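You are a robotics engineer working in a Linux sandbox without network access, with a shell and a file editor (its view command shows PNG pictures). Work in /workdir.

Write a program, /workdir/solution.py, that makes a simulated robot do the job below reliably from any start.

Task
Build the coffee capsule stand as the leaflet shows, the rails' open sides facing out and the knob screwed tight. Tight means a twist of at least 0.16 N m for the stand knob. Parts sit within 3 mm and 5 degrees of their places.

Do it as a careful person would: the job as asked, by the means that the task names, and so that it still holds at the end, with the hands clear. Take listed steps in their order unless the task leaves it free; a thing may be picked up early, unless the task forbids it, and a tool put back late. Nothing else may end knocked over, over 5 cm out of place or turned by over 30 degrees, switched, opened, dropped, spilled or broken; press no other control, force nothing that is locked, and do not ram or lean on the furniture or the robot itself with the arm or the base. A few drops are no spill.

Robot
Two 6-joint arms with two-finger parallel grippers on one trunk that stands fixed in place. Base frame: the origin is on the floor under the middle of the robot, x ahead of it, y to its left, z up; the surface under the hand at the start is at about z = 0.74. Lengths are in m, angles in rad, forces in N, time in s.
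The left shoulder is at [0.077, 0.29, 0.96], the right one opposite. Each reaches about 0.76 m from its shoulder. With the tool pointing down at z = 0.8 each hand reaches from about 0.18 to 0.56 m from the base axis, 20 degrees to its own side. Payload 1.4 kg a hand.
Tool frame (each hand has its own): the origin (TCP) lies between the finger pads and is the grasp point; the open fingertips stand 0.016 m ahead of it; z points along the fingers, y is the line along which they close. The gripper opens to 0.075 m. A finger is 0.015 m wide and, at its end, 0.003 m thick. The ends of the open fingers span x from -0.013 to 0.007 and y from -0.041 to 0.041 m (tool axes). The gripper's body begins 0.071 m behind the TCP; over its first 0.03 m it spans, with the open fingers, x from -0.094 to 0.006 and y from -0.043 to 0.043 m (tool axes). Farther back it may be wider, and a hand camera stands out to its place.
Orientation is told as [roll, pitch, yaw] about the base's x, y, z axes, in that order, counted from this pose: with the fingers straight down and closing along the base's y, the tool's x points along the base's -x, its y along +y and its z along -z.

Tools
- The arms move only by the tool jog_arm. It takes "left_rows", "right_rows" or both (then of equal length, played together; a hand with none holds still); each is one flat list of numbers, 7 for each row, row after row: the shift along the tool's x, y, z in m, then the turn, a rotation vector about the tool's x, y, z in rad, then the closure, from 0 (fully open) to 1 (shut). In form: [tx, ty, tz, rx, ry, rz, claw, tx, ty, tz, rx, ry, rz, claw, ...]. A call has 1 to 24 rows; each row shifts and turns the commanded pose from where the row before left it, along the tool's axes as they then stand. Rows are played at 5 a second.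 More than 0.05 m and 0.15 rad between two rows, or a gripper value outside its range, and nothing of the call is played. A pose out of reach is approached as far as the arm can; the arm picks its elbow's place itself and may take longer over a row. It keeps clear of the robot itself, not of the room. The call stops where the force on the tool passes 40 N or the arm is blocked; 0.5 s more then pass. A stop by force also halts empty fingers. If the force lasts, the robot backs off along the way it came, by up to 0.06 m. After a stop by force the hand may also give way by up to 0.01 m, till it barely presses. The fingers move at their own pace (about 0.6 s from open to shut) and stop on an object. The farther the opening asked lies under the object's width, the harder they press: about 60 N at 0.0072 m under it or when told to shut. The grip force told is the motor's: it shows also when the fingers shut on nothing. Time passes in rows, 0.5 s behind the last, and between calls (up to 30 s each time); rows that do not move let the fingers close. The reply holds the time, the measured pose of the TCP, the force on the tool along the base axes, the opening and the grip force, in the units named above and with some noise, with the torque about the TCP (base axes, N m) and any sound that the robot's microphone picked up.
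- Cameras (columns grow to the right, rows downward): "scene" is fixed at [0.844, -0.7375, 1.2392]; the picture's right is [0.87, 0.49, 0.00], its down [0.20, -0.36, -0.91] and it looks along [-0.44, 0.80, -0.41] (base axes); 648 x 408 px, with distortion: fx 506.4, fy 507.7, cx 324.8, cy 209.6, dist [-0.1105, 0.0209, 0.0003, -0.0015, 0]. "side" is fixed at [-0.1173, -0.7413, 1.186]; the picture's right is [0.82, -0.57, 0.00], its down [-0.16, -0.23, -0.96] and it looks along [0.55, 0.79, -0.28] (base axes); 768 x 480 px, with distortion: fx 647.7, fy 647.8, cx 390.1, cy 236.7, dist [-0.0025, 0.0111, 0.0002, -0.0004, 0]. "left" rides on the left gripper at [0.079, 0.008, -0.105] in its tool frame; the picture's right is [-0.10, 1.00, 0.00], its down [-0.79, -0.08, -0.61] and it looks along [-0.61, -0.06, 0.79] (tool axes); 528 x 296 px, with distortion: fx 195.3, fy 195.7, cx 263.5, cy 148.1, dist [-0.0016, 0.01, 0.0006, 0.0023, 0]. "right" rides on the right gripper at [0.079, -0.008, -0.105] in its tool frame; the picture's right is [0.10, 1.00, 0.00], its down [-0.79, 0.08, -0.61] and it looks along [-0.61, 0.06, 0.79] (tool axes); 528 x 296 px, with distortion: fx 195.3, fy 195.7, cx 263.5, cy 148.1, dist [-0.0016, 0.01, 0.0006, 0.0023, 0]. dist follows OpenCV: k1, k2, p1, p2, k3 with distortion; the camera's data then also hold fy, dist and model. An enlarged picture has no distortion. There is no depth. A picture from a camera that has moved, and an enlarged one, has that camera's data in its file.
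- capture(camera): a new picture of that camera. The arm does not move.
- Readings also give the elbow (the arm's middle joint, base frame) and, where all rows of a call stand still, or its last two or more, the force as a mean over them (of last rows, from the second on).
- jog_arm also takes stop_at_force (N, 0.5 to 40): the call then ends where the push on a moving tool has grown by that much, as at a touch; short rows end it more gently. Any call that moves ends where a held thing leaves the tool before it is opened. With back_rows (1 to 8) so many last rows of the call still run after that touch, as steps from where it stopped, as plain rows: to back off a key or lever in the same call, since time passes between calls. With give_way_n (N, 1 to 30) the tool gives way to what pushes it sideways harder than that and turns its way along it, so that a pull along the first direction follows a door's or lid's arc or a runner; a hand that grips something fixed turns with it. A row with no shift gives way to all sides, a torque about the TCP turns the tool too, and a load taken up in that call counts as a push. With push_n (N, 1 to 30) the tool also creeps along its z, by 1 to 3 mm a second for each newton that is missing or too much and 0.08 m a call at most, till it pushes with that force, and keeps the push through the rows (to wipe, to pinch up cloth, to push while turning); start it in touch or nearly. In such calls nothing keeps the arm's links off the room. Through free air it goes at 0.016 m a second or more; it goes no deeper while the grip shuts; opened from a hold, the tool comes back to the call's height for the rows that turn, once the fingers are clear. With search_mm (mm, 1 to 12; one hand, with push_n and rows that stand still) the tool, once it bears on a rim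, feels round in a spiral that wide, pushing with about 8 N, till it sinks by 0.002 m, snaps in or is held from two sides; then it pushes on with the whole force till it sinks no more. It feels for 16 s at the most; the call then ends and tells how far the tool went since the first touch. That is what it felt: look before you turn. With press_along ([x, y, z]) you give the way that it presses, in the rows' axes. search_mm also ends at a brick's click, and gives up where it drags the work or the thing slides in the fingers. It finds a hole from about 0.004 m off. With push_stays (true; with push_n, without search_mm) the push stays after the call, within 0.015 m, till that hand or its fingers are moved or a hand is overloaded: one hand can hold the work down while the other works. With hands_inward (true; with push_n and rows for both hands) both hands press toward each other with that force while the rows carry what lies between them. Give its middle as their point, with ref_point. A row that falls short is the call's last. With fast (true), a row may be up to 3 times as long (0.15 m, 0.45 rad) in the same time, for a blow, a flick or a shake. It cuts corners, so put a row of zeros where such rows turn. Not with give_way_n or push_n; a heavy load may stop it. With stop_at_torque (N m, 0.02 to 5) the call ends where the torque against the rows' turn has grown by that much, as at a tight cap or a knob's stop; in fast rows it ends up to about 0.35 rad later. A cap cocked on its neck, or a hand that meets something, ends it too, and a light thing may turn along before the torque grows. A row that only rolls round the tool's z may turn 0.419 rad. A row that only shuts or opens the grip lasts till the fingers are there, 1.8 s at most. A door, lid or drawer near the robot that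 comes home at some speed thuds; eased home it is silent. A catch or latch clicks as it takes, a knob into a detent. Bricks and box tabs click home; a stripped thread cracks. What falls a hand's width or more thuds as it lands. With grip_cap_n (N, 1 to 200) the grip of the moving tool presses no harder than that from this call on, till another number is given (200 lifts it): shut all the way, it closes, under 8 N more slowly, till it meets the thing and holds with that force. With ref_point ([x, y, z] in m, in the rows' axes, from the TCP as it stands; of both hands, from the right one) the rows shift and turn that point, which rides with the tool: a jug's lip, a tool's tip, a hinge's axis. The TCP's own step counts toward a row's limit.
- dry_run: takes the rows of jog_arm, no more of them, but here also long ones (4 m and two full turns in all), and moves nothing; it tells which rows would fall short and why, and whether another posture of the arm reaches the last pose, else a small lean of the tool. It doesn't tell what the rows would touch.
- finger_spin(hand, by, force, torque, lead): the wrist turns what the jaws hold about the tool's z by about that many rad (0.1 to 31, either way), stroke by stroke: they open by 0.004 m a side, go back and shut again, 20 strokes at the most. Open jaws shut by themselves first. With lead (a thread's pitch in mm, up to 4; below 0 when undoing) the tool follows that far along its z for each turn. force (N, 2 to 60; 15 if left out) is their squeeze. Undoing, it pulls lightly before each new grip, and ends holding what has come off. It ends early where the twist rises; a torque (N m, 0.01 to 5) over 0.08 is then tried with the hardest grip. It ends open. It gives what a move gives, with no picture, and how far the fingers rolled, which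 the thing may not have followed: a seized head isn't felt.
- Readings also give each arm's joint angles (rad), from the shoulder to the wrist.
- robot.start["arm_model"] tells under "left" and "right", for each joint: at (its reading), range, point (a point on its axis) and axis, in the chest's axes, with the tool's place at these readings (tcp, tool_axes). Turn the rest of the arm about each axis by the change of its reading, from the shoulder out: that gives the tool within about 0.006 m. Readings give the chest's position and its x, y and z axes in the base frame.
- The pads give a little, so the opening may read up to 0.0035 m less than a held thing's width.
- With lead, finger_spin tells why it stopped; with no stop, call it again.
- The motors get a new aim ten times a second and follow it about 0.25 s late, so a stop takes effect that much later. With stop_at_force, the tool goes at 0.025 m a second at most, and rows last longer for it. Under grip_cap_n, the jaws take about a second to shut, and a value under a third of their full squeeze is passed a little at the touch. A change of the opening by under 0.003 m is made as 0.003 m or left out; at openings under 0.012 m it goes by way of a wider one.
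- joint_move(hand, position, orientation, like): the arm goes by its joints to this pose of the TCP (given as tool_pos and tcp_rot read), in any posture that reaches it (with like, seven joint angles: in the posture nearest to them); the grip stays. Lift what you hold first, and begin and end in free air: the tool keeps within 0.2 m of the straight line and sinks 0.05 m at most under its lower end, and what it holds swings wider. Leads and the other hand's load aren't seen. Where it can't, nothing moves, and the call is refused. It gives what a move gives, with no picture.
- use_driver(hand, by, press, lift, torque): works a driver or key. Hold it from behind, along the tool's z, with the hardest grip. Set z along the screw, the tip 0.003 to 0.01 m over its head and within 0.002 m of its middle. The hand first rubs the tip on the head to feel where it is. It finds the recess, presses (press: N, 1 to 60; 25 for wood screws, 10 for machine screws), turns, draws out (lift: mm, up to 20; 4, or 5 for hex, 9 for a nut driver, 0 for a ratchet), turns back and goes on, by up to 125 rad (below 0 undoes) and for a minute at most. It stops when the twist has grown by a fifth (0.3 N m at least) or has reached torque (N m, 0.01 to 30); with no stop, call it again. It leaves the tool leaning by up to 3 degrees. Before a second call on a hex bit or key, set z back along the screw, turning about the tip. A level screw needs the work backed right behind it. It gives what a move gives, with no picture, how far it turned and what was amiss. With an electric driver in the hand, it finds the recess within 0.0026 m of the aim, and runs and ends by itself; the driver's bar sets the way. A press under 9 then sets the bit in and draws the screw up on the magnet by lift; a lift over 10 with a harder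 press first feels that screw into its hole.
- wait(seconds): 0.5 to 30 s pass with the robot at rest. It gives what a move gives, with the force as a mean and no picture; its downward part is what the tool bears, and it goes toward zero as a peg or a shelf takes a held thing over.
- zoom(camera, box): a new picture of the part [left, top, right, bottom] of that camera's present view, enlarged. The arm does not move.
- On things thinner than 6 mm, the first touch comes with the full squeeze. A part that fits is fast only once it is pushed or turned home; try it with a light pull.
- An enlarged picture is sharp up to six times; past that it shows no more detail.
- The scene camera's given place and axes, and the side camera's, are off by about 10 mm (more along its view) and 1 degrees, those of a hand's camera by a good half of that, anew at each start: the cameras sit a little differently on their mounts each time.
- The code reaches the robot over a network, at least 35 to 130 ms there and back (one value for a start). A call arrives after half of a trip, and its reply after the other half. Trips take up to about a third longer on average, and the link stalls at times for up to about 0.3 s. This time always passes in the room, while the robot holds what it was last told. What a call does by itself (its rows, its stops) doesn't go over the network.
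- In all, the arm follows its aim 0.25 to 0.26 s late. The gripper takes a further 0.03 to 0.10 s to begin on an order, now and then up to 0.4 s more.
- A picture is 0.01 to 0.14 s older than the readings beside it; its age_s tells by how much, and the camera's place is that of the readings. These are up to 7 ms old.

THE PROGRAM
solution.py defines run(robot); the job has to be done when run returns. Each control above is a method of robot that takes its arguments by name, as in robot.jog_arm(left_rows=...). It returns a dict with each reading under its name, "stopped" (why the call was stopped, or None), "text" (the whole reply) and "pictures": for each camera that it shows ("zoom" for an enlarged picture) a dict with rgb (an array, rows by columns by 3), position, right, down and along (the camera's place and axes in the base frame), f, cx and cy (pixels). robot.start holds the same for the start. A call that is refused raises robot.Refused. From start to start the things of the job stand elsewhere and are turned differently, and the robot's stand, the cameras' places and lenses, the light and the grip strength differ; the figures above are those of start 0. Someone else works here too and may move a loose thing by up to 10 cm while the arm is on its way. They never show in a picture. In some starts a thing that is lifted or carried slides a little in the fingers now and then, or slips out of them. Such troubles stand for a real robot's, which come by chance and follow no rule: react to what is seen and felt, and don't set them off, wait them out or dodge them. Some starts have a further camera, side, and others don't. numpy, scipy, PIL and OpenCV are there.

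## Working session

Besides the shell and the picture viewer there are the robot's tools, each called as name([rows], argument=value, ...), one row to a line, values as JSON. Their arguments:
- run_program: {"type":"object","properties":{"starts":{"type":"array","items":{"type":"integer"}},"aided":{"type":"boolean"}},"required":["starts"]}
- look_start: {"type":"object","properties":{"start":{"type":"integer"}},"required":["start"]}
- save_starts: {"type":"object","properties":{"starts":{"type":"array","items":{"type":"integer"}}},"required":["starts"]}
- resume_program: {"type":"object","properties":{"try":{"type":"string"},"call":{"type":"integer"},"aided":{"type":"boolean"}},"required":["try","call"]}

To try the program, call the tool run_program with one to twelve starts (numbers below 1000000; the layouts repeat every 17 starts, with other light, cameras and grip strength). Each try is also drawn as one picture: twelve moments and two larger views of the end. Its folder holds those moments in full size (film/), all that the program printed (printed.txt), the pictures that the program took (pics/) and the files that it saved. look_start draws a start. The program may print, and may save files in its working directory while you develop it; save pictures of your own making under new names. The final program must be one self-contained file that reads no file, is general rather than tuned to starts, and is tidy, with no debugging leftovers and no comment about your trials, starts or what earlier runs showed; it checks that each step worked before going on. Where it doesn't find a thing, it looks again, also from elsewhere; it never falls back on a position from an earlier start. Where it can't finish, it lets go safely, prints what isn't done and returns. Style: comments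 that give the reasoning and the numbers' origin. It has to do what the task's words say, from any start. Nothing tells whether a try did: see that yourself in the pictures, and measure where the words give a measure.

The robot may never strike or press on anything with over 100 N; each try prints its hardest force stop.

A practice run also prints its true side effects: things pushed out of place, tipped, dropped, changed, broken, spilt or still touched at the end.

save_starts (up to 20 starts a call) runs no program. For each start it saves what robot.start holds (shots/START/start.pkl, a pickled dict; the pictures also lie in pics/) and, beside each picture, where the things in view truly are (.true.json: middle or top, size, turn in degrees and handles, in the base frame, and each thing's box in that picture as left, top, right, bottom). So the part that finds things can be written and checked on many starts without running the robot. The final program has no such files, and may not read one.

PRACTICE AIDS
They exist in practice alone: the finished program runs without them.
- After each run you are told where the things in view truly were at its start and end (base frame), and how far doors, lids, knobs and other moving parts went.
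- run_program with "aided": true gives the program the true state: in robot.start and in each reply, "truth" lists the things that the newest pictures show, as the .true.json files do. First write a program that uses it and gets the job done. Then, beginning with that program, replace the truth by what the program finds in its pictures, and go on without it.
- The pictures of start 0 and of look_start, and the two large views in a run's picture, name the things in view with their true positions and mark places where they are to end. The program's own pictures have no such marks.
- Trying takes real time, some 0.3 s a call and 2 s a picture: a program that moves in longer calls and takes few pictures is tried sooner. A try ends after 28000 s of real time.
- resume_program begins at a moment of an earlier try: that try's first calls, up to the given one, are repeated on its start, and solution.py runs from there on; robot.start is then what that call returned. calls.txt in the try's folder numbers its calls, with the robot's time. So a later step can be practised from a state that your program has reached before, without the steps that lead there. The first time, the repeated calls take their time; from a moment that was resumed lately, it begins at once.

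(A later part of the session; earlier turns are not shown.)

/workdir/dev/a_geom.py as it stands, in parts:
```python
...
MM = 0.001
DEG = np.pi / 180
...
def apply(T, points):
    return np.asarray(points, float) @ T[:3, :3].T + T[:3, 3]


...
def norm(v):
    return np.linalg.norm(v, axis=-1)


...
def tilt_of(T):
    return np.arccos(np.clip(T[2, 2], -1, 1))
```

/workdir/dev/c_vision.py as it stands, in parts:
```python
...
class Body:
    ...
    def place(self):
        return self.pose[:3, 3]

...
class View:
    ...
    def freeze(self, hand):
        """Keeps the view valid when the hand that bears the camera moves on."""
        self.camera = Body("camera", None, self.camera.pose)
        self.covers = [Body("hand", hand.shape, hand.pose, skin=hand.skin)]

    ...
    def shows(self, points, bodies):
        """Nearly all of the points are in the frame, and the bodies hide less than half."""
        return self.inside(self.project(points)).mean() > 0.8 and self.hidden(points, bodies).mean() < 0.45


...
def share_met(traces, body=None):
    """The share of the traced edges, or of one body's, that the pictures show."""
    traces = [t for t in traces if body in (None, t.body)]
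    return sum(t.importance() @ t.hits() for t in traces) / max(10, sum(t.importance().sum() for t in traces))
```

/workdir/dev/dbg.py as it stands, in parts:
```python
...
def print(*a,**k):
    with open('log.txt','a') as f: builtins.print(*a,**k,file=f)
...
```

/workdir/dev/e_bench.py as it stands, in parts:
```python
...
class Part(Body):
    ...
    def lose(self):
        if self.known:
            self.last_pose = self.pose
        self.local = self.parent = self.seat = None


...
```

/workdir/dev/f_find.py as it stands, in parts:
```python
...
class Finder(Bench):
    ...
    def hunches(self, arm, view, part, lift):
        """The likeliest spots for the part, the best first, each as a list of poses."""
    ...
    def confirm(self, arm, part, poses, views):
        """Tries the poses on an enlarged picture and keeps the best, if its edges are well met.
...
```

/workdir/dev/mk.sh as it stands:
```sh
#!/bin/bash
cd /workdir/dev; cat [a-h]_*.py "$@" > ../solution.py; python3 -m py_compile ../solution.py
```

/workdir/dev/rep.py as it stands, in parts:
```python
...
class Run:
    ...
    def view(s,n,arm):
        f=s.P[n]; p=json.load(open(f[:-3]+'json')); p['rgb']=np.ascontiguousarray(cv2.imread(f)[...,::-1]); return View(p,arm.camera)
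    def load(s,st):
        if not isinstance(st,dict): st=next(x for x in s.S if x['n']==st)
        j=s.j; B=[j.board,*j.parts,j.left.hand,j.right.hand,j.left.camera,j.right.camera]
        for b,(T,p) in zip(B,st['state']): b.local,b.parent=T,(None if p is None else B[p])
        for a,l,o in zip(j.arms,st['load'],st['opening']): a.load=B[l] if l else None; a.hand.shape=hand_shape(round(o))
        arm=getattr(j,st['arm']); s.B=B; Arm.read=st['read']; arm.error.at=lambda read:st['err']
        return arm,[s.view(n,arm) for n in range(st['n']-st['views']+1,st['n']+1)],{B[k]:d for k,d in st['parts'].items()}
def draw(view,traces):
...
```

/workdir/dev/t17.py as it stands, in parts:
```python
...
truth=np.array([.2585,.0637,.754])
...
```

View /workdir/v/a.png

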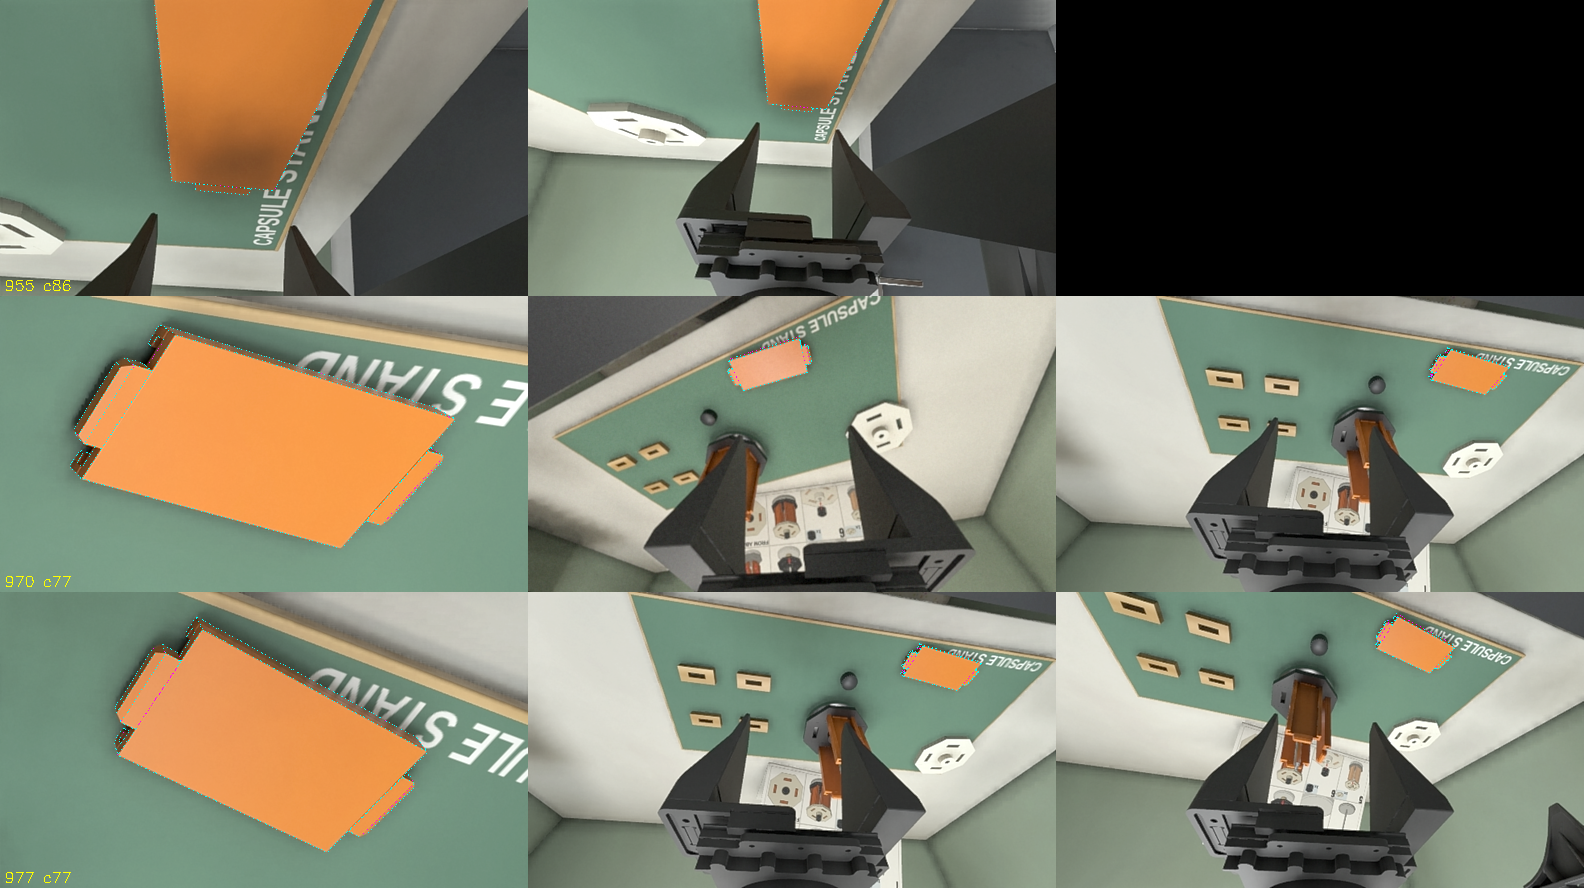

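```bash
cd /workdir && cat dev/t17.py; echo ------; cat dev/t18.py; nproc; python3 - <<'E'
import pickle
f=open('/workdir/runs/032_start10/truth.pkl','rb'); L=[]
while True:
    try: L.append(pickle.load(f))
    except EOFError: break
print(len(L)); print(L[-1][:2]); 
for t in L[-1][2]: print(t)
E
```

```text
exec(open('/workdir/dev/rep.py').read())
r=Run(sys.argv[1]); j=r.j
truth=np.array([.2585,.0637,.754])
for k,st in enumerate(r.S):
    if st['n']<36 or st['n']+1 not in r.P: continue
    arm,V,parts=r.load(st); j.measure(arm,V,{}); v=r.view(st['n']+1,arm)
    px=v.project(truth); H=j.hunches(arm,v,j.ring,0)
    nxt=r.S[k+1]['n'] if k+1<len(r.S) else 999
    Z=[n for n in r.P if st['n']+1<n<nxt]
    print(st['n'],arm.side,px,'d %.2f'%norm(truth-v.camera.place),[(np.round(h[0][:3,3]/MM).astype(int).tolist(),[int(round(tilt_of(p)/DEG)) for p in h]) for h in H],Z)
    if H and Z:
        arm.picture=lambda pts=None: r.view(Z[0],arm)
        t=time.time(); ok=j.confirm(arm,j.ring,H[0],[v]); T=j.ring.pose if ok else j.ring.last_pose
        print('     ',ok,None if T is None else (T[:3,3]/MM,round(tilt_of(T)/DEG)),'%.1fs'%(time.time()-t)); j.ring.last_pose=None
------
exec(open('/workdir/dev/rep.py').read())
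r=Run('028_start111'); j=r.j
_f=fit
def fit(views,bodies,*a):
    tr=_f(views,bodies,*a)
    if len(bodies)==1: print('   ',bodies[0].place/MM,'tilt %.0f toward %.0f'%(tilt_of(bodies[0].pose)/DEG,bearing_of(bodies[0].pose[:3,2])/DEG),'%.2f'%share_met(tr))
    return tr
arm,V,parts=r.load(51); j.measure(arm,V,{}); v=r.view(52,arm); H=j.hunches(arm,v,j.ring,0)
for p in H[0]: print(p[:3,3]/MM,round(tilt_of(p)/DEG),round(bearing_of(p[:3,2])/DEG))
arm.picture=lambda pts=None: r.view(53,arm)
print(j.confirm(arm,j.ring,H[0],[v]))
2
81
(1052, 'hunch')
{'name': 'thrust bearing', 'centre': [0.41, 0.05, 0.772], 'size': [0.032, 0.032, 0.009], 'yaw': -170.0, 'tilt': 0, 'foot_top_z': [0.768, 0.777]}
{'name': 'black stand disc', 'centre': [0.409, 0.05, 0.789], 'size': [0.124, 0.124, 0.025], 'yaw': 2.0, 'tilt': 0, 'foot_top_z': [0.777, 0.802]}
{'name': 'capsule rail', 'centre': [0.261, 0.203, 0.758], 'size': [0.052, 0.012, 0.135], 'yaw': -6.0, 'tilt': 90, 'foot_top_z': [0.752, 0.763]}
{'name': 'capsule rail', 'centre': [0.368, 0.049, 0.845], 'size': [0.052, 0.012, 0.135], 'yaw': 90.0, 'tilt': 180, 'foot_top_z': [0.778, 0.913]}
{'name': 'capsule rail', 'centre': [0.451, 0.051, 0.845], 'size': [0.052, 0.012, 0.135], 'yaw': 90.0, 'tilt': 0, 'foot_top_z': [0.778, 0.913]}
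{'name': 'capsule rail', 'centre': [0.408, 0.092, 0.845], 'size': [0.052, 0.012, 0.135], 'yaw': 0.0, 'tilt': 180, 'foot_top_z': [0.778, 0.913]}
{'name': 'cream stand disc', 'centre': [0.466, 0.351, 0.764], 'size': [0.124, 0.124, 0.025], 'yaw': -83.0, 'tilt': 0, 'foot_top_z': [0.752, 0.777]}
{'name': 'stand knob', 'centre': [0.304, 0.051, 0.763], 'size': [0.028, 0.028, 0.022], 'yaw': 35.0, 'tilt': 0, 'foot_top_z': [0.752, 0.774]}
{'name': 'letter box door of flat 8', 'centre': [0.242, -0.546, 1.007], 'handles': [[0.219, -0.527, 0.99]], 'moves': 'turns', 'axis': [0.0, 0.0, -1.0], 'pivot': [0.375, -0.545, 0.954], 'now': 0.0, 'shut_open': [0.0, 88.0]}
{'name': 'letter flap of flat 8', 'centre': [0.242, -0.546, 1.04], 'handles': [[0.242, -0.545, 1.034]], 'moves': 'turns', 'axis': [-1.0, 0.0, 0.0], 'pivot': [0.375, -0.546, 1.054], 'now': -0.0, 'shut_open': [0.0, 80.0]}
{'name': 'letter box lock of flat 7', 'centre': [0.412, -0.56, 0.99], 'handles': [[0.414, -0.542, 0.99]], 'moves': 'turns', 'axis': [0.0, -1.0, 0.0], 'pivot': [0.414, -0.545, 0.99], 'now': 0.0, 'shut_open': [0.0, 90.0]}
{'name': 'letter box door of flat 6', 'centre': [0.242, -0.546, 1.132], 'handles': [[0.219, -0.527, 1.115]], 'moves': 'turns', 'axis': [0.0, 0.0, -1.0], 'pivot': [0.375, -0.545, 1.079], 'now': 0.0, 'shut_open': [0.0, 88.0]}
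{'name': 'capsule stand foot', 'centre': [0.41, 0.05, 0.845], 'size': [0.12, 0.12, 0.186], 'yaw': -90.0, 'tilt': 0, 'foot_top_z': [0.752, 0.938]}
{'name': 'letter box lock of flat 5', 'centre': [0.412, -0.56, 1.115], 'handles': [[0.414, -0.542, 1.115]], 'moves': 'turns', 'axis': [0.0, -1.0, 0.0], 'pivot': [0.414, -0.545, 1.115], 'now': 0.0, 'shut_open': [0.0, 90.0]}
{'name': 'letter flap of flat 6', 'centre': [0.242, -0.546, 1.165], 'handles': [[0.242, -0.545, 1.159]], 'moves': 'turns', 'axis': [-1.0, 0.0, 0.0], 'pivot': [0.375, -0.546, 1.179], 'now': -0.0, 'shut_open': [0.0, 80.0]}
{'name': 'green work board', 'centre': [0.38, 0.05, 0.752], 'size': [0.7, 0.32, 0.024], 'yaw': -90.0, 'tilt': 0, 'foot_top_z': [0.74, 0.764]}
```

```bash
cd /workdir/dev && cat > t20.py <<'E'
from rep import *
import rep
name=sys.argv[1]; r=Run(name); j=r.j
f=open(r.d+'/truth.pkl','rb'); TR={}
while True:
    try: n,tag,t=pickle.load(f); TR[n]=t
    except EOFError: break
out=[]; prev=None; _f=rep.fit; cur=[]
def fit(views,bodies,*a):
    tr=_f(views,bodies,*a); cur.append((bodies[0].pose,tr,[(share_met([t]),t.view.shows(bodies[0].outline,a[0][1:])) for t in tr],[draw(t.view,[t]) for t in tr] if tr and min(share_met([t]) for t in tr)>.6 else None)); return tr
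rep.fit=fit
for k,st in enumerate(r.S):
    if list(st['parts'].values())!=[None] if all(v is None for v in st['parts'].values()) else True: continue
    arm,V,parts=r.load(st); part=next(iter(parts))
    if part not in j.rails: prev=None; continue
    for d in (j.ring,j.black,j.cream): d.seat=d.parent is j.foot
    v=V[0]; nxt=r.S[k+1]['n'] if k+1<len(r.S) else 9999
    Z=list(itertools.takewhile(lambda n:n in r.P,range(st['n']+1,nxt)))
    views=[v] if prev is None or prev[0] is not part or st['n']-prev[2]>14 else [prev[1],v]
    T=TR[st['n']]; foot=[t for t in T if 'work board' in t['name']]
    if foot: off=np.r_[np.array(foot[0]['centre'][:2])+[.03,0]-j.board.place[:2],0]
    rails=[t for t in T if 'rail' in t['name']]
    H=j.hunches(arm,v,part,0) if len(views)==2 else []
    for poses,z in zip(H,Z):
        close=r.view(z,arm); arm.picture=lambda p=None:close; cur.clear(); ok=j.confirm(arm,part,poses,views); part.lose()
        for pose,tr,sh,ims in cur[1::2]:
            if len(sh)==3 and all(s[1] for s in sh) and min(s[0] for s in sh)>.6:
                c=apply(pose,[-1.75*MM,0,0])+off; t=min(rails,key=lambda t:norm(c-t['centre']))
                out.append(dict(run=name,n=z,d=norm(c-t['centre'])/MM,dt=min(abs(tilt_of(pose)/DEG-t['tilt']),abs(180-tilt_of(pose)/DEG-t['tilt'])),sh=[s[0] for s in sh],face=pose[2,0],pose=pose,ims=ims))
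    v.freeze(arm.hand); prev=part,v,st['n']
pickle.dump(out,open(f'/tmp/conf_{name}.pkl','wb')); print(name,len(out))
E
for p in "10 13 4" "12 8 2"; do (for s in $p; do OMP_NUM_THREADS=1 timeout 550 python3 t20.py 032_start$s; done) & done; wait
```

```text
Still running in the background as job /tmp/bash_jobs.1000/ab6c4f709306 (pid 4992).
```

```bash
cat /tmp/bash_jobs.1000/ab6c4f709306/std*; ls /tmp/conf_*; ps aux | grep t20 | head
```

```text
032_start8 31
032_start4 25
/tmp/conf_032_start4.pkl
/tmp/conf_032_start8.pkl
agent     5257  0.0  0.0   7696  3292 ?        S    00:43   0:00 timeout 550 python3 t20.py 032_start2
agent     5337  0.0  0.0   4320  2692 ?        S    00:46   0:00 grep t20
```

```bash
cd /workdir/dev && (nohup sh -c 'for s in 10 12 13; do OMP_NUM_THREADS=1 nice python3 t20.py 032_start$s; done' > /tmp/t20.log 2>&1 &) ; ./mk.sh dbg.py; cat > t21.py <<'E'
import pickle,glob,numpy as np
O=[o for f in sorted(glob.glob('/tmp/conf_*.pkl')) for o in pickle.load(open(f,'rb'))]
seen=set()
for o in O:
    key=(o['run'],o['n'],round(o['d']/2),round(o['face']*2),round(min(o['sh'])*25))
    if key in seen: continue
    seen.add(key); print(o['run'][9:],o['n'],'d %.1f dt %.0f face %.1f'%(o['d'],o['dt'],o['face']),np.round(o['sh'],2))
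E
python3 t21.py
```

```text
4 276 d 2.9 dt 1 face 1.0 [0.81 0.87 0.94]
4 276 d 0.3 dt 0 face -1.0 [1.   0.94 0.88]
4 363 d 1.4 dt 0 face -1.0 [0.92 0.85 0.87]
4 399 d 3.9 dt 3 face -0.9 [0.73 0.8  0.82]
4 399 d 3.9 dt 0 face 1.0 [0.76 0.88 0.83]
4 399 d 2.9 dt 0 face 1.0 [0.84 0.88 0.89]
4 399 d 2.8 dt 2 face -0.8 [0.77 0.66 0.79]
4 399 d 0.8 dt 1 face -1.0 [0.82 0.93 0.9 ]
4 399 d 0.8 dt 0 face -1.0 [0.97 0.97 0.87]
4 399 d 4.0 dt 0 face 1.0 [0.81 0.89 0.84]
4 399 d 6.6 dt 1 face 0.9 [0.78 0.8  0.81]
4 399 d 4.0 dt 3 face 0.5 [0.71 0.65 0.75]
8 250 d 0.8 dt 0 face -0.0 [0.97 0.86 0.86]
8 250 d 0.8 dt 0 face -0.0 [0.97 0.86 0.86]
8 250 d 4.6 dt 1 face -0.1 [0.77 0.87 0.91]
8 250 d 3.6 dt 0 face -0.1 [0.65 0.81 0.97]
8 286 d 32.9 dt 41 face -0.6 [0.61 0.83 0.83]
8 287 d 12.6 dt 1 face -0.1 [0.74 0.76 0.95]
8 312 d 21.4 dt 24 face -0.4 [0.66 0.63 0.8 ]
8 312 d 18.6 dt 20 face -0.4 [0.64 0.72 0.82]
8 401 d 0.9 dt 0 face -1.0 [0.98 0.94 0.91]
8 401 d 16.4 dt 1 face 1.0 [0.78 0.69 0.9 ]
8 432 d 22.8 dt 19 face 0.7 [0.62 0.77 0.77]
8 432 d 24.5 dt 24 face -0.7 [0.63 0.62 0.74]
8 432 d 25.6 dt 22 face -0.7 [0.62 0.64 0.69]
8 434 d 18.2 dt 24 face 0.7 [0.67 0.66 0.76]
8 440 d 3.9 dt 0 face -0.1 [0.78 0.91 0.9 ]
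8 440 d 1.0 dt 0 face -0.0 [0.98 0.93 0.86]
8 477 d 4.3 dt 0 face 1.0 [0.84 0.66 0.7 ]
8 477 d 0.8 dt 0 face -1.0 [0.99 0.91 0.87]
8 624 d 1.0 dt 0 face 0.2 [0.96 0.95 0.82]
8 624 d 1.0 dt 0 face 0.2 [0.97 0.96 0.83]
```

run_program(starts=[201,202,203,204,205,206,207,208,209,210,211,212])

```text
start 201: the program ran to its end; ended at 862 s after 720 calls; force stops 0; side effects: none; picture: runs/033_start201/film.png
truly, at the start (base frame, m): thrust bearing middle [0.367, 0.091, 0.756], turned 12.0 degrees; black stand disc middle [0.313, 0.22, 0.764], turned 25.0 degrees; capsule rail middle [0.478, -0.22, 0.821], turned -90.0 degrees; capsule rail middle [0.478, -0.32, 0.821], turned -90.0 degrees; capsule rail middle [0.378, -0.22, 0.821], turned -90.0 degrees; capsule rail middle [0.378, -0.32, 0.821], turned -90.0 degrees; cream stand disc middle [0.573, 0.21, 0.764], turned 125.0 degrees; stand knob middle [0.336, 0.006, 0.763], turned -60.0 degrees; letter box door of flat 8 middle [0.292, -0.646, 1.007], turned to 0.0 degrees (shut 0.0, open 88.0); letter flap of flat 8 middle [0.292, -0.646, 1.04], turned to -0.0 degrees (shut 0.0, open 80.0); letter box door of flat 6 middle [0.292, -0.646, 1.132], turned to 0.0 degrees (shut 0.0, open 88.0); letter box lock of flat 7 middle [0.462, -0.66, 0.99], turned to 0.0 degrees (shut 0.0, open 90.0); capsule stand foot middle [0.46, -0.05, 0.845], turned -90.0 degrees; green work board middle [0.43, -0.05, 0.752], turned -90.0 degrees; letter box door of flat 7 middle [0.562, -0.646, 1.007], turned to 0.0 degrees (shut 0.0, open 88.0); letter flap of flat 7 middle [0.562, -0.646, 1.04], turned to -0.0 degrees (shut 0.0, open 80.0)
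truly, at the end (base frame, m): thrust bearing middle [0.46, -0.05, 0.772], turned -24.0 degrees; black stand disc middle [0.46, -0.051, 0.789], turned 167.0 degrees; capsule rail middle [0.469, -0.01, 0.845], turned 166.0 degrees; capsule rail middle [0.45, -0.091, 0.845], turned -13.0 degrees; capsule rail middle [0.5, -0.059, 0.845], turned 77.0 degrees; capsule rail middle [0.419, -0.041, 0.845], turned -104.0 degrees; cream stand disc middle [0.46, -0.051, 0.915], turned 77.0 degrees; stand knob middle [0.46, -0.05, 0.94], turned -91.0 degrees; letter box door of flat 8 middle [0.292, -0.646, 1.007], turned to 0.0 degrees (shut 0.0, open 88.0); letter flap of flat 8 middle [0.292, -0.646, 1.04], turned to -0.0 degrees (shut 0.0, open 80.0); letter box door of flat 6 middle [0.292, -0.646, 1.132], turned to 0.0 degrees (shut 0.0, open 88.0); letter box lock of flat 7 middle [0.462, -0.66, 0.99], turned to 0.0 degrees (shut 0.0, open 90.0); letter box door of flat 7 middle [0.562, -0.646, 1.007], turned to 0.0 degrees (shut 0.0, open 88.0); letter flap of flat 7 middle [0.562, -0.646, 1.04], turned to -0.0 degrees (shut 0.0, open 80.0); letter box door of flat 5 middle [0.562, -0.646, 1.132], turned to 0.0 degrees (shut 0.0, open 88.0); letter box door of flat 3 middle [0.562, -0.646, 1.257], turned to 0.0 degrees (shut 0.0, open 88.0)
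truly, parts that move: letter box door of flat 8 turns from 0 (shut) to 88 (open) degrees: 0 at the start, 0 to 0 on the way, 0 at the end; letter flap of flat 8 turns from 0 (shut) to 80 (open) degrees: -0 at the start, -0 to -0 on the way, -0 at the end; letter box door of flat 6 turns from 0 (shut) to 88 (open) degrees: 0 at the start, 0 to 0 on the way, 0 at the end; letter box lock of flat 7 turns from 0 (shut) to 90 (open) degrees: 0 at the start, 0 to 0 on the way, 0 at the end; letter box door of flat 7 turns from 0 (shut) to 88 (open) degrees: 0 at the start, 0 to 0 on the way, 0 at the end; letter flap of flat 7 turns from 0 (shut) to 80 (open) degrees: -0 at the start, -0 to -0 on the way, -0 at the end; letter box door of flat 5 turns from 0 (shut) to 88 (open) degrees: 0 at the start, 0 to 0 on the way, 0 at the end; letter box lock of flat 8 turns from 0 (shut) to 90 (open) degrees: 0 at the start, 0 to 0 on the way, 0 at the end

start 202: the program ran to its end; ended at 806 s after 672 calls; force stops 0; side effects: none; picture: runs/033_start202/film.png
truly, at the start (base frame, m): thrust bearing middle [0.377, 0.15, 0.756], turned 86.0 degrees; black stand disc middle [0.346, 0.319, 0.764], turned -76.0 degrees; capsule rail middle [0.478, -0.17, 0.821], turned -90.0 degrees; capsule rail middle [0.478, -0.27, 0.821], turned -90.0 degrees; capsule rail middle [0.378, -0.17, 0.821], turned -90.0 degrees; capsule rail middle [0.378, -0.27, 0.821], turned -90.0 degrees; cream stand disc middle [0.578, 0.16, 0.764], turned -105.0 degrees; stand knob middle [0.356, 0.035, 0.763], turned 113.0 degrees; letter box door of flat 8 middle [0.292, -0.596, 1.007], turned to 0.0 degrees (shut 0.0, open 88.0); letter flap of flat 8 middle [0.292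, -0.596, 1.04], turned to -0.0 degrees (shut 0.0, open 80.0); letter box lock of flat 8 middle [0.192, -0.61, 0.99], turned to 0.0 degrees (shut 0.0, open 90.0); letter box door of flat 6 middle [0.292, -0.596, 1.132], turned to 0.0 degrees (shut 0.0, open 88.0); letter box lock of flat 6 middle [0.192, -0.61, 1.115], turned to 0.0 degrees (shut 0.0, open 90.0); letter flap of flat 6 middle [0.292, -0.596, 1.165], turned to -0.0 degrees (shut 0.0, open 80.0); letter box lock of flat 7 middle [0.462, -0.61, 0.99], turned to 0.0 degrees (shut 0.0, open 90.0); letter box lock of flat 5 middle [0.462, -0.61, 1.115], turned to 0.0 degrees (shut 0.0, open 90.0)
truly, at the end (base frame, m): thrust bearing middle [0.46, 0.0, 0.772], turned 78.0 degrees; black stand disc middle [0.46, 0.0, 0.789], turned -7.0 degrees; capsule rail middle [0.465, 0.041, 0.845], turned 171.0 degrees; capsule rail middle [0.454, -0.041, 0.845], turned -8.0 degrees; capsule rail middle [0.501, -0.005, 0.845], turned 83.0 degrees; capsule rail middle [0.419, 0.006, 0.845], turned -99.0 degrees; cream stand disc middle [0.46, 0.0, 0.915], turned -98.0 degrees; stand knob middle [0.46, 0.0, 0.94], turned 108.0 degrees; letter box door of flat 8 middle [0.292, -0.596, 1.007], turned to 0.0 degrees (shut 0.0, open 88.0); letter flap of flat 8 middle [0.292, -0.596, 1.04], turned to -0.0 degrees (shut 0.0, open 80.0); letter box lock of flat 8 middle [0.192, -0.61, 0.99], turned to 0.0 degrees (shut 0.0, open 90.0); letter box door of flat 6 middle [0.292, -0.596, 1.132], turned to 0.0 degrees (shut 0.0, open 88.0); letter flap of flat 6 middle [0.292, -0.596, 1.165], turned to -0.0 degrees (shut 0.0, open 80.0); letter box lock of flat 7 middle [0.462, -0.61, 0.99], turned to 0.0 degrees (shut 0.0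, open 90.0); letter box lock of flat 6 middle [0.192, -0.61, 1.115], turned to 0.0 degrees (shut 0.0, open 90.0); letter box lock of flat 5 middle [0.462, -0.61, 1.115], turned to 0.0 degrees (shut 0.0, open 90.0)
truly, parts that move: letter box door of flat 8 turns from 0 (shut) to 88 (open) degrees: 0 at the start, 0 to 0 on the way, 0 at the end; letter flap of flat 8 turns from 0 (shut) to 80 (open) degrees: -0 at the start, -0 to -0 on the way, -0 at the end; letter box lock of flat 8 turns from 0 (shut) to 90 (open) degrees: 0 at the start, 0 to 0 on the way, 0 at the end; letter box door of flat 6 turns from 0 (shut) to 88 (open) degrees: 0 at the start, 0 to 0 on the way, 0 at the end; letter box lock of flat 6 turns from 0 (shut) to 90 (open) degrees: 0 at the start, 0 to 0 on the way, 0 at the end; letter flap of flat 6 turns from 0 (shut) to 80 (open) degrees: -0 at the start, -0 to -0 on the way, -0 at the end; letter box lock of flat 7 turns from 0 (shut) to 90 (open) degrees: 0 at the start, 0 to 0 on the way, 0 at the end; letter box lock of flat 5 turns from 0 (shut) to 90 (open) degrees: 0 at the start, 0 to 0 on the way, 0 at the end

start 203: the program ran to its end; ended at 934 s after 746 calls; force stops 0; side effects: none; picture: runs/033_start203/film.png
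truly, at the start (base frame, m): thrust bearing middle [0.483, -0.167, 0.756], turned 165.0 degrees; black stand disc middle [0.347, 0.203, 0.764], turned 88.0 degrees; capsule rail middle [0.528, -0.22, 0.821], turned -90.0 degrees; capsule rail middle [0.528, -0.32, 0.821], turned -90.0 degrees; capsule rail middle [0.428, -0.22, 0.821], turned -90.0 degrees; capsule rail middle [0.428, -0.32, 0.821], turned -90.0 degrees; cream stand disc middle [0.348, 0.031, 0.764], turned 8.0 degrees; stand knob middle [0.399, -0.127, 0.763], turned -141.0 degrees; green work board middle [0.48, -0.05, 0.752], turned -90.0 degrees; capsule stand foot middle [0.51, -0.05, 0.845], turned -90.0 degrees; letter box door of flat 8 middle [0.342, -0.646, 1.007], turned to 0.0 degrees (shut 0.0, open 88.0); letter flap of flat 8 middle [0.342, -0.646, 1.04], turned to -0.0 degrees (shut 0.0, open 80.0); letter box lock of flat 8 middle [0.242, -0.66, 0.99], turned to 0.0 degrees (shut 0.0, open 90.0); letter box door of flat 6 middle [0.342, -0.646, 1.132], turned to 0.0 degrees (shut 0.0, open 88.0); letter box lock of flat 6 middle [0.242, -0.66, 1.115], turned to 0.0 degrees (shut 0.0, open 90.0); letter flap of flat 6 middle [0.342, -0.646, 1.165], turned to -0.0 degrees (shut 0.0, open 80.0)
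truly, at the end (base frame, m): thrust bearing middle [0.511, -0.049, 0.772], turned -163.0 degrees; black stand disc middle [0.511, -0.049, 0.789], turned 165.0 degrees; capsule rail middle [0.522, -0.009, 0.845], turned 165.0 degrees; capsule rail middle [0.501, -0.09, 0.845], turned -15.0 degrees; capsule rail middle [0.551, -0.06, 0.845], turned 77.0 degrees; capsule rail middle [0.471, -0.038, 0.845], turned -107.0 degrees; cream stand disc middle [0.511, -0.049, 0.915], turned -15.0 degrees; stand knob middle [0.511, -0.05, 0.94], turned -161.0 degrees; letter box door of flat 8 middle [0.342, -0.646, 1.007], turned to 0.0 degrees (shut 0.0, open 88.0); letter flap of flat 8 middle [0.342, -0.646, 1.04], turned to -0.0 degrees (shut 0.0, open 80.0); letter box lock of flat 8 middle [0.242, -0.66, 0.99], turned to 0.0 degrees (shut 0.0, open 90.0); letter box door of flat 6 middle [0.342, -0.646, 1.132], turned to 0.0 degrees (shut 0.0, open 88.0); letter box lock of flat 6 middle [0.242, -0.66, 1.115], turned to 0.0 degrees (shut 0.0, open 90.0); letter flap of flat 6 middle [0.342, -0.646, 1.165], turned to -0.0 degrees (shut 0.0, open 80.0); letter box lock of flat 7 middle [0.512, -0.66, 0.99], turned to 0.0 degrees (shut 0.0, open 90.0); letter box lock of flat 5 middle [0.512, -0.66, 1.115], turned to 0.0 degrees (shut 0.0, open 90.0)
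truly, parts that move: letter box door of flat 8 turns from 0 (shut) to 88 (open) degrees: 0 at the start, 0 to 0 on the way, 0 at the end; letter flap of flat 8 turns from 0 (shut) to 80 (open) degrees: -0 at the start, -0 to -0 on the way, -0 at the end; letter box lock of flat 8 turns from 0 (shut) to 90 (open) degrees: 0 at the start, 0 to 0 on the way, 0 at the end; letter box door of flat 6 turns from 0 (shut) to 88 (open) degrees: 0 at the start, 0 to 0 on the way, 0 at the end; letter box lock of flat 6 turns from 0 (shut) to 90 (open) degrees: 0 at the start, 0 to 0 on the way, 0 at the end; letter flap of flat 6 turns from 0 (shut) to 80 (open) degrees: -0 at the start, -0 to -0 on the way, -0 at the end; letter box lock of flat 7 turns from 0 (shut) to 90 (open) degrees: 0 at the start, 0 to 0 on the way, 0 at the end; letter box lock of flat 5 turns from 0 (shut) to 90 (open) degrees: 0 at the start, 0 to 0 on the way, 0 at the end

start 204: the program ran to its end; ended at 811 s after 671 calls; force stops 0; side effects: none; picture: runs/033_start204/film.png
truly, at the start (base frame, m): thrust bearing middle [0.356, 0.107, 0.756], turned -151.0 degrees; black stand disc middle [0.329, 0.349, 0.764], turned 13.0 degrees; capsule rail middle [0.478, -0.17, 0.821], turned -90.0 degrees; capsule rail middle [0.478, -0.27, 0.821], turned -90.0 degrees; capsule rail middle [0.378, -0.17, 0.821], turned -90.0 degrees; capsule rail middle [0.378, -0.27, 0.821], turned -90.0 degrees; cream stand disc middle [0.51, 0.168, 0.764], turned 46.0 degrees; stand knob middle [0.31, -0.046, 0.763], turned -175.0 degrees; letter box door of flat 8 middle [0.292, -0.596, 1.007], turned to 0.0 degrees (shut 0.0, open 88.0); letter flap of flat 8 middle [0.292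, -0.596, 1.04], turned to -0.0 degrees (shut 0.0, open 80.0); letter box lock of flat 8 middle [0.192, -0.61, 0.99], turned to 0.0 degrees (shut 0.0, open 90.0); letter box door of flat 6 middle [0.292, -0.596, 1.132], turned to 0.0 degrees (shut 0.0, open 88.0); letter box lock of flat 6 middle [0.192, -0.61, 1.115], turned to 0.0 degrees (shut 0.0, open 90.0); letter flap of flat 6 middle [0.292, -0.596, 1.165], turned to -0.0 degrees (shut 0.0, open 80.0); letter box lock of flat 7 middle [0.462, -0.61, 0.99], turned to 0.0 degrees (shut 0.0, open 90.0); letter box lock of flat 5 middle [0.462, -0.61, 1.115], turned to 0.0 degrees (shut 0.0, open 90.0)
truly, at the end (base frame, m): thrust bearing middle [0.461, 0.0, 0.772], turned -154.0 degrees; black stand disc middle [0.46, -0.001, 0.789], turned 82.0 degrees; capsule rail middle [0.466, 0.04, 0.845], turned 172.0 degrees; capsule rail middle [0.455, -0.042, 0.845], turned -8.0 degrees; capsule rail middle [0.501, -0.006, 0.845], turned 82.0 degrees; capsule rail middle [0.419, 0.005, 0.845], turned -99.0 degrees; cream stand disc middle [0.46, -0.001, 0.915], turned -8.0 degrees; stand knob middle [0.46, -0.001, 0.94], turned -149.0 degrees; letter box door of flat 8 middle [0.292, -0.596, 1.007], turned to 0.0 degrees (shut 0.0, open 88.0); letter flap of flat 8 middle [0.292, -0.596, 1.04], turned to -0.0 degrees (shut 0.0, open 80.0); letter box door of flat 6 middle [0.292, -0.596, 1.132], turned to 0.0 degrees (shut 0.0, open 88.0); letter flap of flat 6 middle [0.292, -0.596, 1.165], turned to -0.0 degrees (shut 0.0, open 80.0); letter box lock of flat 7 middle [0.462, -0.61, 0.99], turned to 0.0 degrees (shut 0.0, open 90.0); letter box lock of flat 6 middle [0.192, -0.61, 1.115], turned to 0.0 degrees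 (shut 0.0, open 90.0); letter box lock of flat 5 middle [0.462, -0.61, 1.115], turned to 0.0 degrees (shut 0.0, open 90.0); letter box door of flat 7 middle [0.562, -0.596, 1.007], turned to 0.0 degrees (shut 0.0, open 88.0)
truly, parts that move: letter box door of flat 8 turns from 0 (shut) to 88 (open) degrees: 0 at the start, 0 to 0 on the way, 0 at the end; letter flap of flat 8 turns from 0 (shut) to 80 (open) degrees: -0 at the start, -0 to -0 on the way, -0 at the end; letter box lock of flat 8 turns from 0 (shut) to 90 (open) degrees: 0 at the start, 0 to 0 on the way, 0 at the end; letter box door of flat 6 turns from 0 (shut) to 88 (open) degrees: 0 at the start, 0 to 0 on the way, 0 at the end; letter box lock of flat 6 turns from 0 (shut) to 90 (open) degrees: 0 at the start, 0 to 0 on the way, 0 at the end; letter flap of flat 6 turns from 0 (shut) to 80 (open) degrees: -0 at the start, -0 to -0 on the way, -0 at the end; letter box lock of flat 7 turns from 0 (shut) to 90 (open) degrees: 0 at the start, 0 to 0 on the way, 0 at the end; letter box lock of flat 5 turns from 0 (shut) to 90 (open) degrees: 0 at the start, 0 to 0 on the way, 0 at the end

start 205: the program ran to its end; ended at 960 s after 761 calls; force stops 0; side effects: none; picture: runs/033_start205/film.png
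truly, at the start (base frame, m): thrust bearing middle [0.355, 0.085, 0.756], turned 68.0 degrees; black stand disc middle [0.241, 0.007, 0.764], turned -177.0 degrees; capsule rail middle [0.428, -0.22, 0.821], turned -90.0 degrees; capsule rail middle [0.428, -0.32, 0.821], turned -90.0 degrees; capsule rail middle [0.328, -0.22, 0.821], turned -90.0 degrees; capsule rail middle [0.328, -0.32, 0.821], turned -90.0 degrees; cream stand disc middle [0.519, 0.2, 0.764], turned 68.0 degrees; stand knob middle [0.277, -0.123, 0.763], turned -122.0 degrees; capsule stand foot middle [0.41, -0.05, 0.845], turned -90.0 degrees; green work board middle [0.38, -0.05, 0.752], turned -90.0 degrees
truly, at the end (base frame, m): thrust bearing middle [0.411, -0.05, 0.772], turned 37.0 degrees; black stand disc middle [0.41, -0.05, 0.789], turned -100.0 degrees; capsule rail middle [0.418, -0.009, 0.845], turned 169.0 degrees; capsule rail middle [0.403, -0.091, 0.845], turned -10.0 degrees; capsule rail middle [0.452, -0.057, 0.845], turned 80.0 degrees; capsule rail middle [0.369, -0.043, 0.845], turned -101.0 degrees; cream stand disc middle [0.411, -0.05, 0.915], turned 80.0 degrees; stand knob middle [0.41, -0.05, 0.94], turned -91.0 degrees; letter box door of flat 8 middle [0.242, -0.646, 1.007], turned to 0.0 degrees (shut 0.0, open 88.0); letter box lock of flat 7 middle [0.412, -0.66, 0.99], turned to 0.0 degrees (shut 0.0, open 90.0); letter box door of flat 6 middle [0.242, -0.646, 1.132], turned to 0.0 degrees (shut 0.0, open 88.0); letter box door of flat 7 middle [0.512, -0.646, 1.007], turned to 0.0 degrees (shut 0.0, open 88.0); letter flap of flat 7 middle [0.512, -0.646, 1.04], turned to -0.0 degrees (shut 0.0, open 80.0); letter box door of flat 5 middle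 [0.512, -0.646, 1.132], turned to 0.0 degrees (shut 0.0, open 88.0); green work board middle [0.38, -0.05, 0.752], turned -90.0 degrees; capsule stand foot middle [0.41, -0.05, 0.845], turned -91.0 degrees
truly, parts that move: letter box door of flat 8 turns from 0 (shut) to 88 (open) degrees: 0 at the start, 0 to 0 on the way, 0 at the end; letter box door of flat 6 turns from 0 (shut) to 88 (open) degrees: 0 at the start, 0 to 0 on the way, 0 at the end; letter flap of flat 8 turns from 0 (shut) to 80 (open) degrees: -0 at the start, -0 to -0 on the way, -0 at the end; letter box lock of flat 7 turns from 0 (shut) to 90 (open) degrees: 0 at the start, 0 to 0 on the way, 0 at the end; letter box lock of flat 8 turns from 0 (shut) to 90 (open) degrees: 0 at the start, 0 to 0 on the way, 0 at the end; letter box door of flat 7 turns from 0 (shut) to 88 (open) degrees: 0 at the start, 0 to 0 on the way, 0 at the end; letter flap of flat 7 turns from 0 (shut) to 80 (open) degrees: -0 at the start, -0 to -0 on the way, -0 at the end; letter box door of flat 5 turns from 0 (shut) to 88 (open) degrees: 0 at the start, 0 to 0 on the way, 0 at the end

start 206: the program ran to its end; ended at 897 s after 718 calls; force stops 0; side effects: none; picture: runs/033_start206/film.png
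truly, at the start (base frame, m): thrust bearing middle [0.34, -0.196, 0.756], turned 88.0 degrees; black stand disc middle [0.351, 0.08, 0.764], turned 125.0 degrees; capsule rail middle [0.528, -0.17, 0.821], turned -90.0 degrees; capsule rail middle [0.528, -0.27, 0.821], turned -90.0 degrees; capsule rail middle [0.428, -0.17, 0.821], turned -90.0 degrees; capsule rail middle [0.428, -0.27, 0.821], turned -90.0 degrees; cream stand disc middle [0.516, 0.296, 0.764], turned 145.0 degrees; stand knob middle [0.407, -0.069, 0.763], turned 50.0 degrees; letter box lock of flat 8 middle [0.242, -0.61, 0.99], turned to 0.0 degrees (shut 0.0, open 90.0); letter box door of flat 8 middle [0.342, -0.596, 1.007], turned to 0.0 degrees (shut 0.0, open 88.0); letter flap of flat 8 middle [0.342, -0.596, 1.04], turned to -0.0 degrees (shut 0.0, open 80.0); letter box door of flat 6 middle [0.342, -0.596, 1.132], turned to 0.0 degrees (shut 0.0, open 88.0); letter flap of flat 6 middle [0.342, -0.596, 1.165], turned to -0.0 degrees (shut 0.0, open 80.0); letter box lock of flat 7 middle [0.512, -0.61, 0.99], turned to 0.0 degrees (shut 0.0, open 90.0); letter box lock of flat 5 middle [0.512, -0.61, 1.115], turned to 0.0 degrees (shut 0.0, open 90.0); green work board middle [0.48, 0.0, 0.752], turned -90.0 degrees
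truly, at the end (base frame, m): thrust bearing middle [0.511, 0.0, 0.772], turned 108.0 degrees; black stand disc middle [0.511, 0.0, 0.789], turned -101.0 degrees; capsule rail middle [0.518, 0.041, 0.845], turned 169.0 degrees; capsule rail middle [0.503, -0.04, 0.845], turned -11.0 degrees; capsule rail middle [0.552, -0.007, 0.845], turned 79.0 degrees; capsule rail middle [0.47, 0.008, 0.845], turned -102.0 degrees; cream stand disc middle [0.511, 0.0, 0.915], turned 79.0 degrees; stand knob middle [0.511, 0.0, 0.94], turned 49.0 degrees; letter box door of flat 8 middle [0.342, -0.596, 1.007], turned to 0.0 degrees (shut 0.0, open 88.0); letter flap of flat 8 middle [0.342, -0.596, 1.04], turned to -0.0 degrees (shut 0.0, open 80.0); letter box door of flat 6 middle [0.342, -0.596, 1.132], turned to 0.0 degrees (shut 0.0, open 88.0); letter box lock of flat 6 middle [0.242, -0.61, 1.115], turned to 0.0 degrees (shut 0.0, open 90.0); letter flap of flat 6 middle [0.342, -0.596, 1.165], turned to -0.0 degrees (shut 0.0, open 80.0); letter box lock of flat 7 middle [0.512, -0.61, 0.99], turned to 0.0 degrees (shut 0.0, open 90.0); letter box lock of flat 5 middle [0.512, -0.61, 1.115], turned to 0.0 degrees (shut 0.0, open 90.0); letter box door of flat 7 middle [0.612, -0.596, 1.007], turned to 0.0 degrees (shut 0.0, open 88.0)
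truly, parts that move: letter box lock of flat 8 turns from 0 (shut) to 90 (open) degrees: 0 at the start, 0 to 0 on the way, 0 at the end; letter box door of flat 8 turns from 0 (shut) to 88 (open) degrees: 0 at the start, 0 to 0 on the way, 0 at the end; letter flap of flat 8 turns from 0 (shut) to 80 (open) degrees: -0 at the start, -0 to -0 on the way, -0 at the end; letter box door of flat 6 turns from 0 (shut) to 88 (open) degrees: 0 at the start, 0 to 0 on the way, 0 at the end; letter flap of flat 6 turns from 0 (shut) to 80 (open) degrees: -0 at the start, -0 to -0 on the way, -0 at the end; letter box lock of flat 7 turns from 0 (shut) to 90 (open) degrees: 0 at the start, 0 to 0 on the way, 0 at the end; letter box lock of flat 5 turns from 0 (shut) to 90 (open) degrees: 0 at the start, 0 to 0 on the way, 0 at the end; letter box door of flat 7 turns from 0 (shut) to 88 (open) degrees: 0 at the start, 0 to 0 on the way, 0 at the end

start 207: the program ran to its end; ended at 911 s after 727 calls; force stops 0; side effects: none; picture: runs/033_start207/film.png
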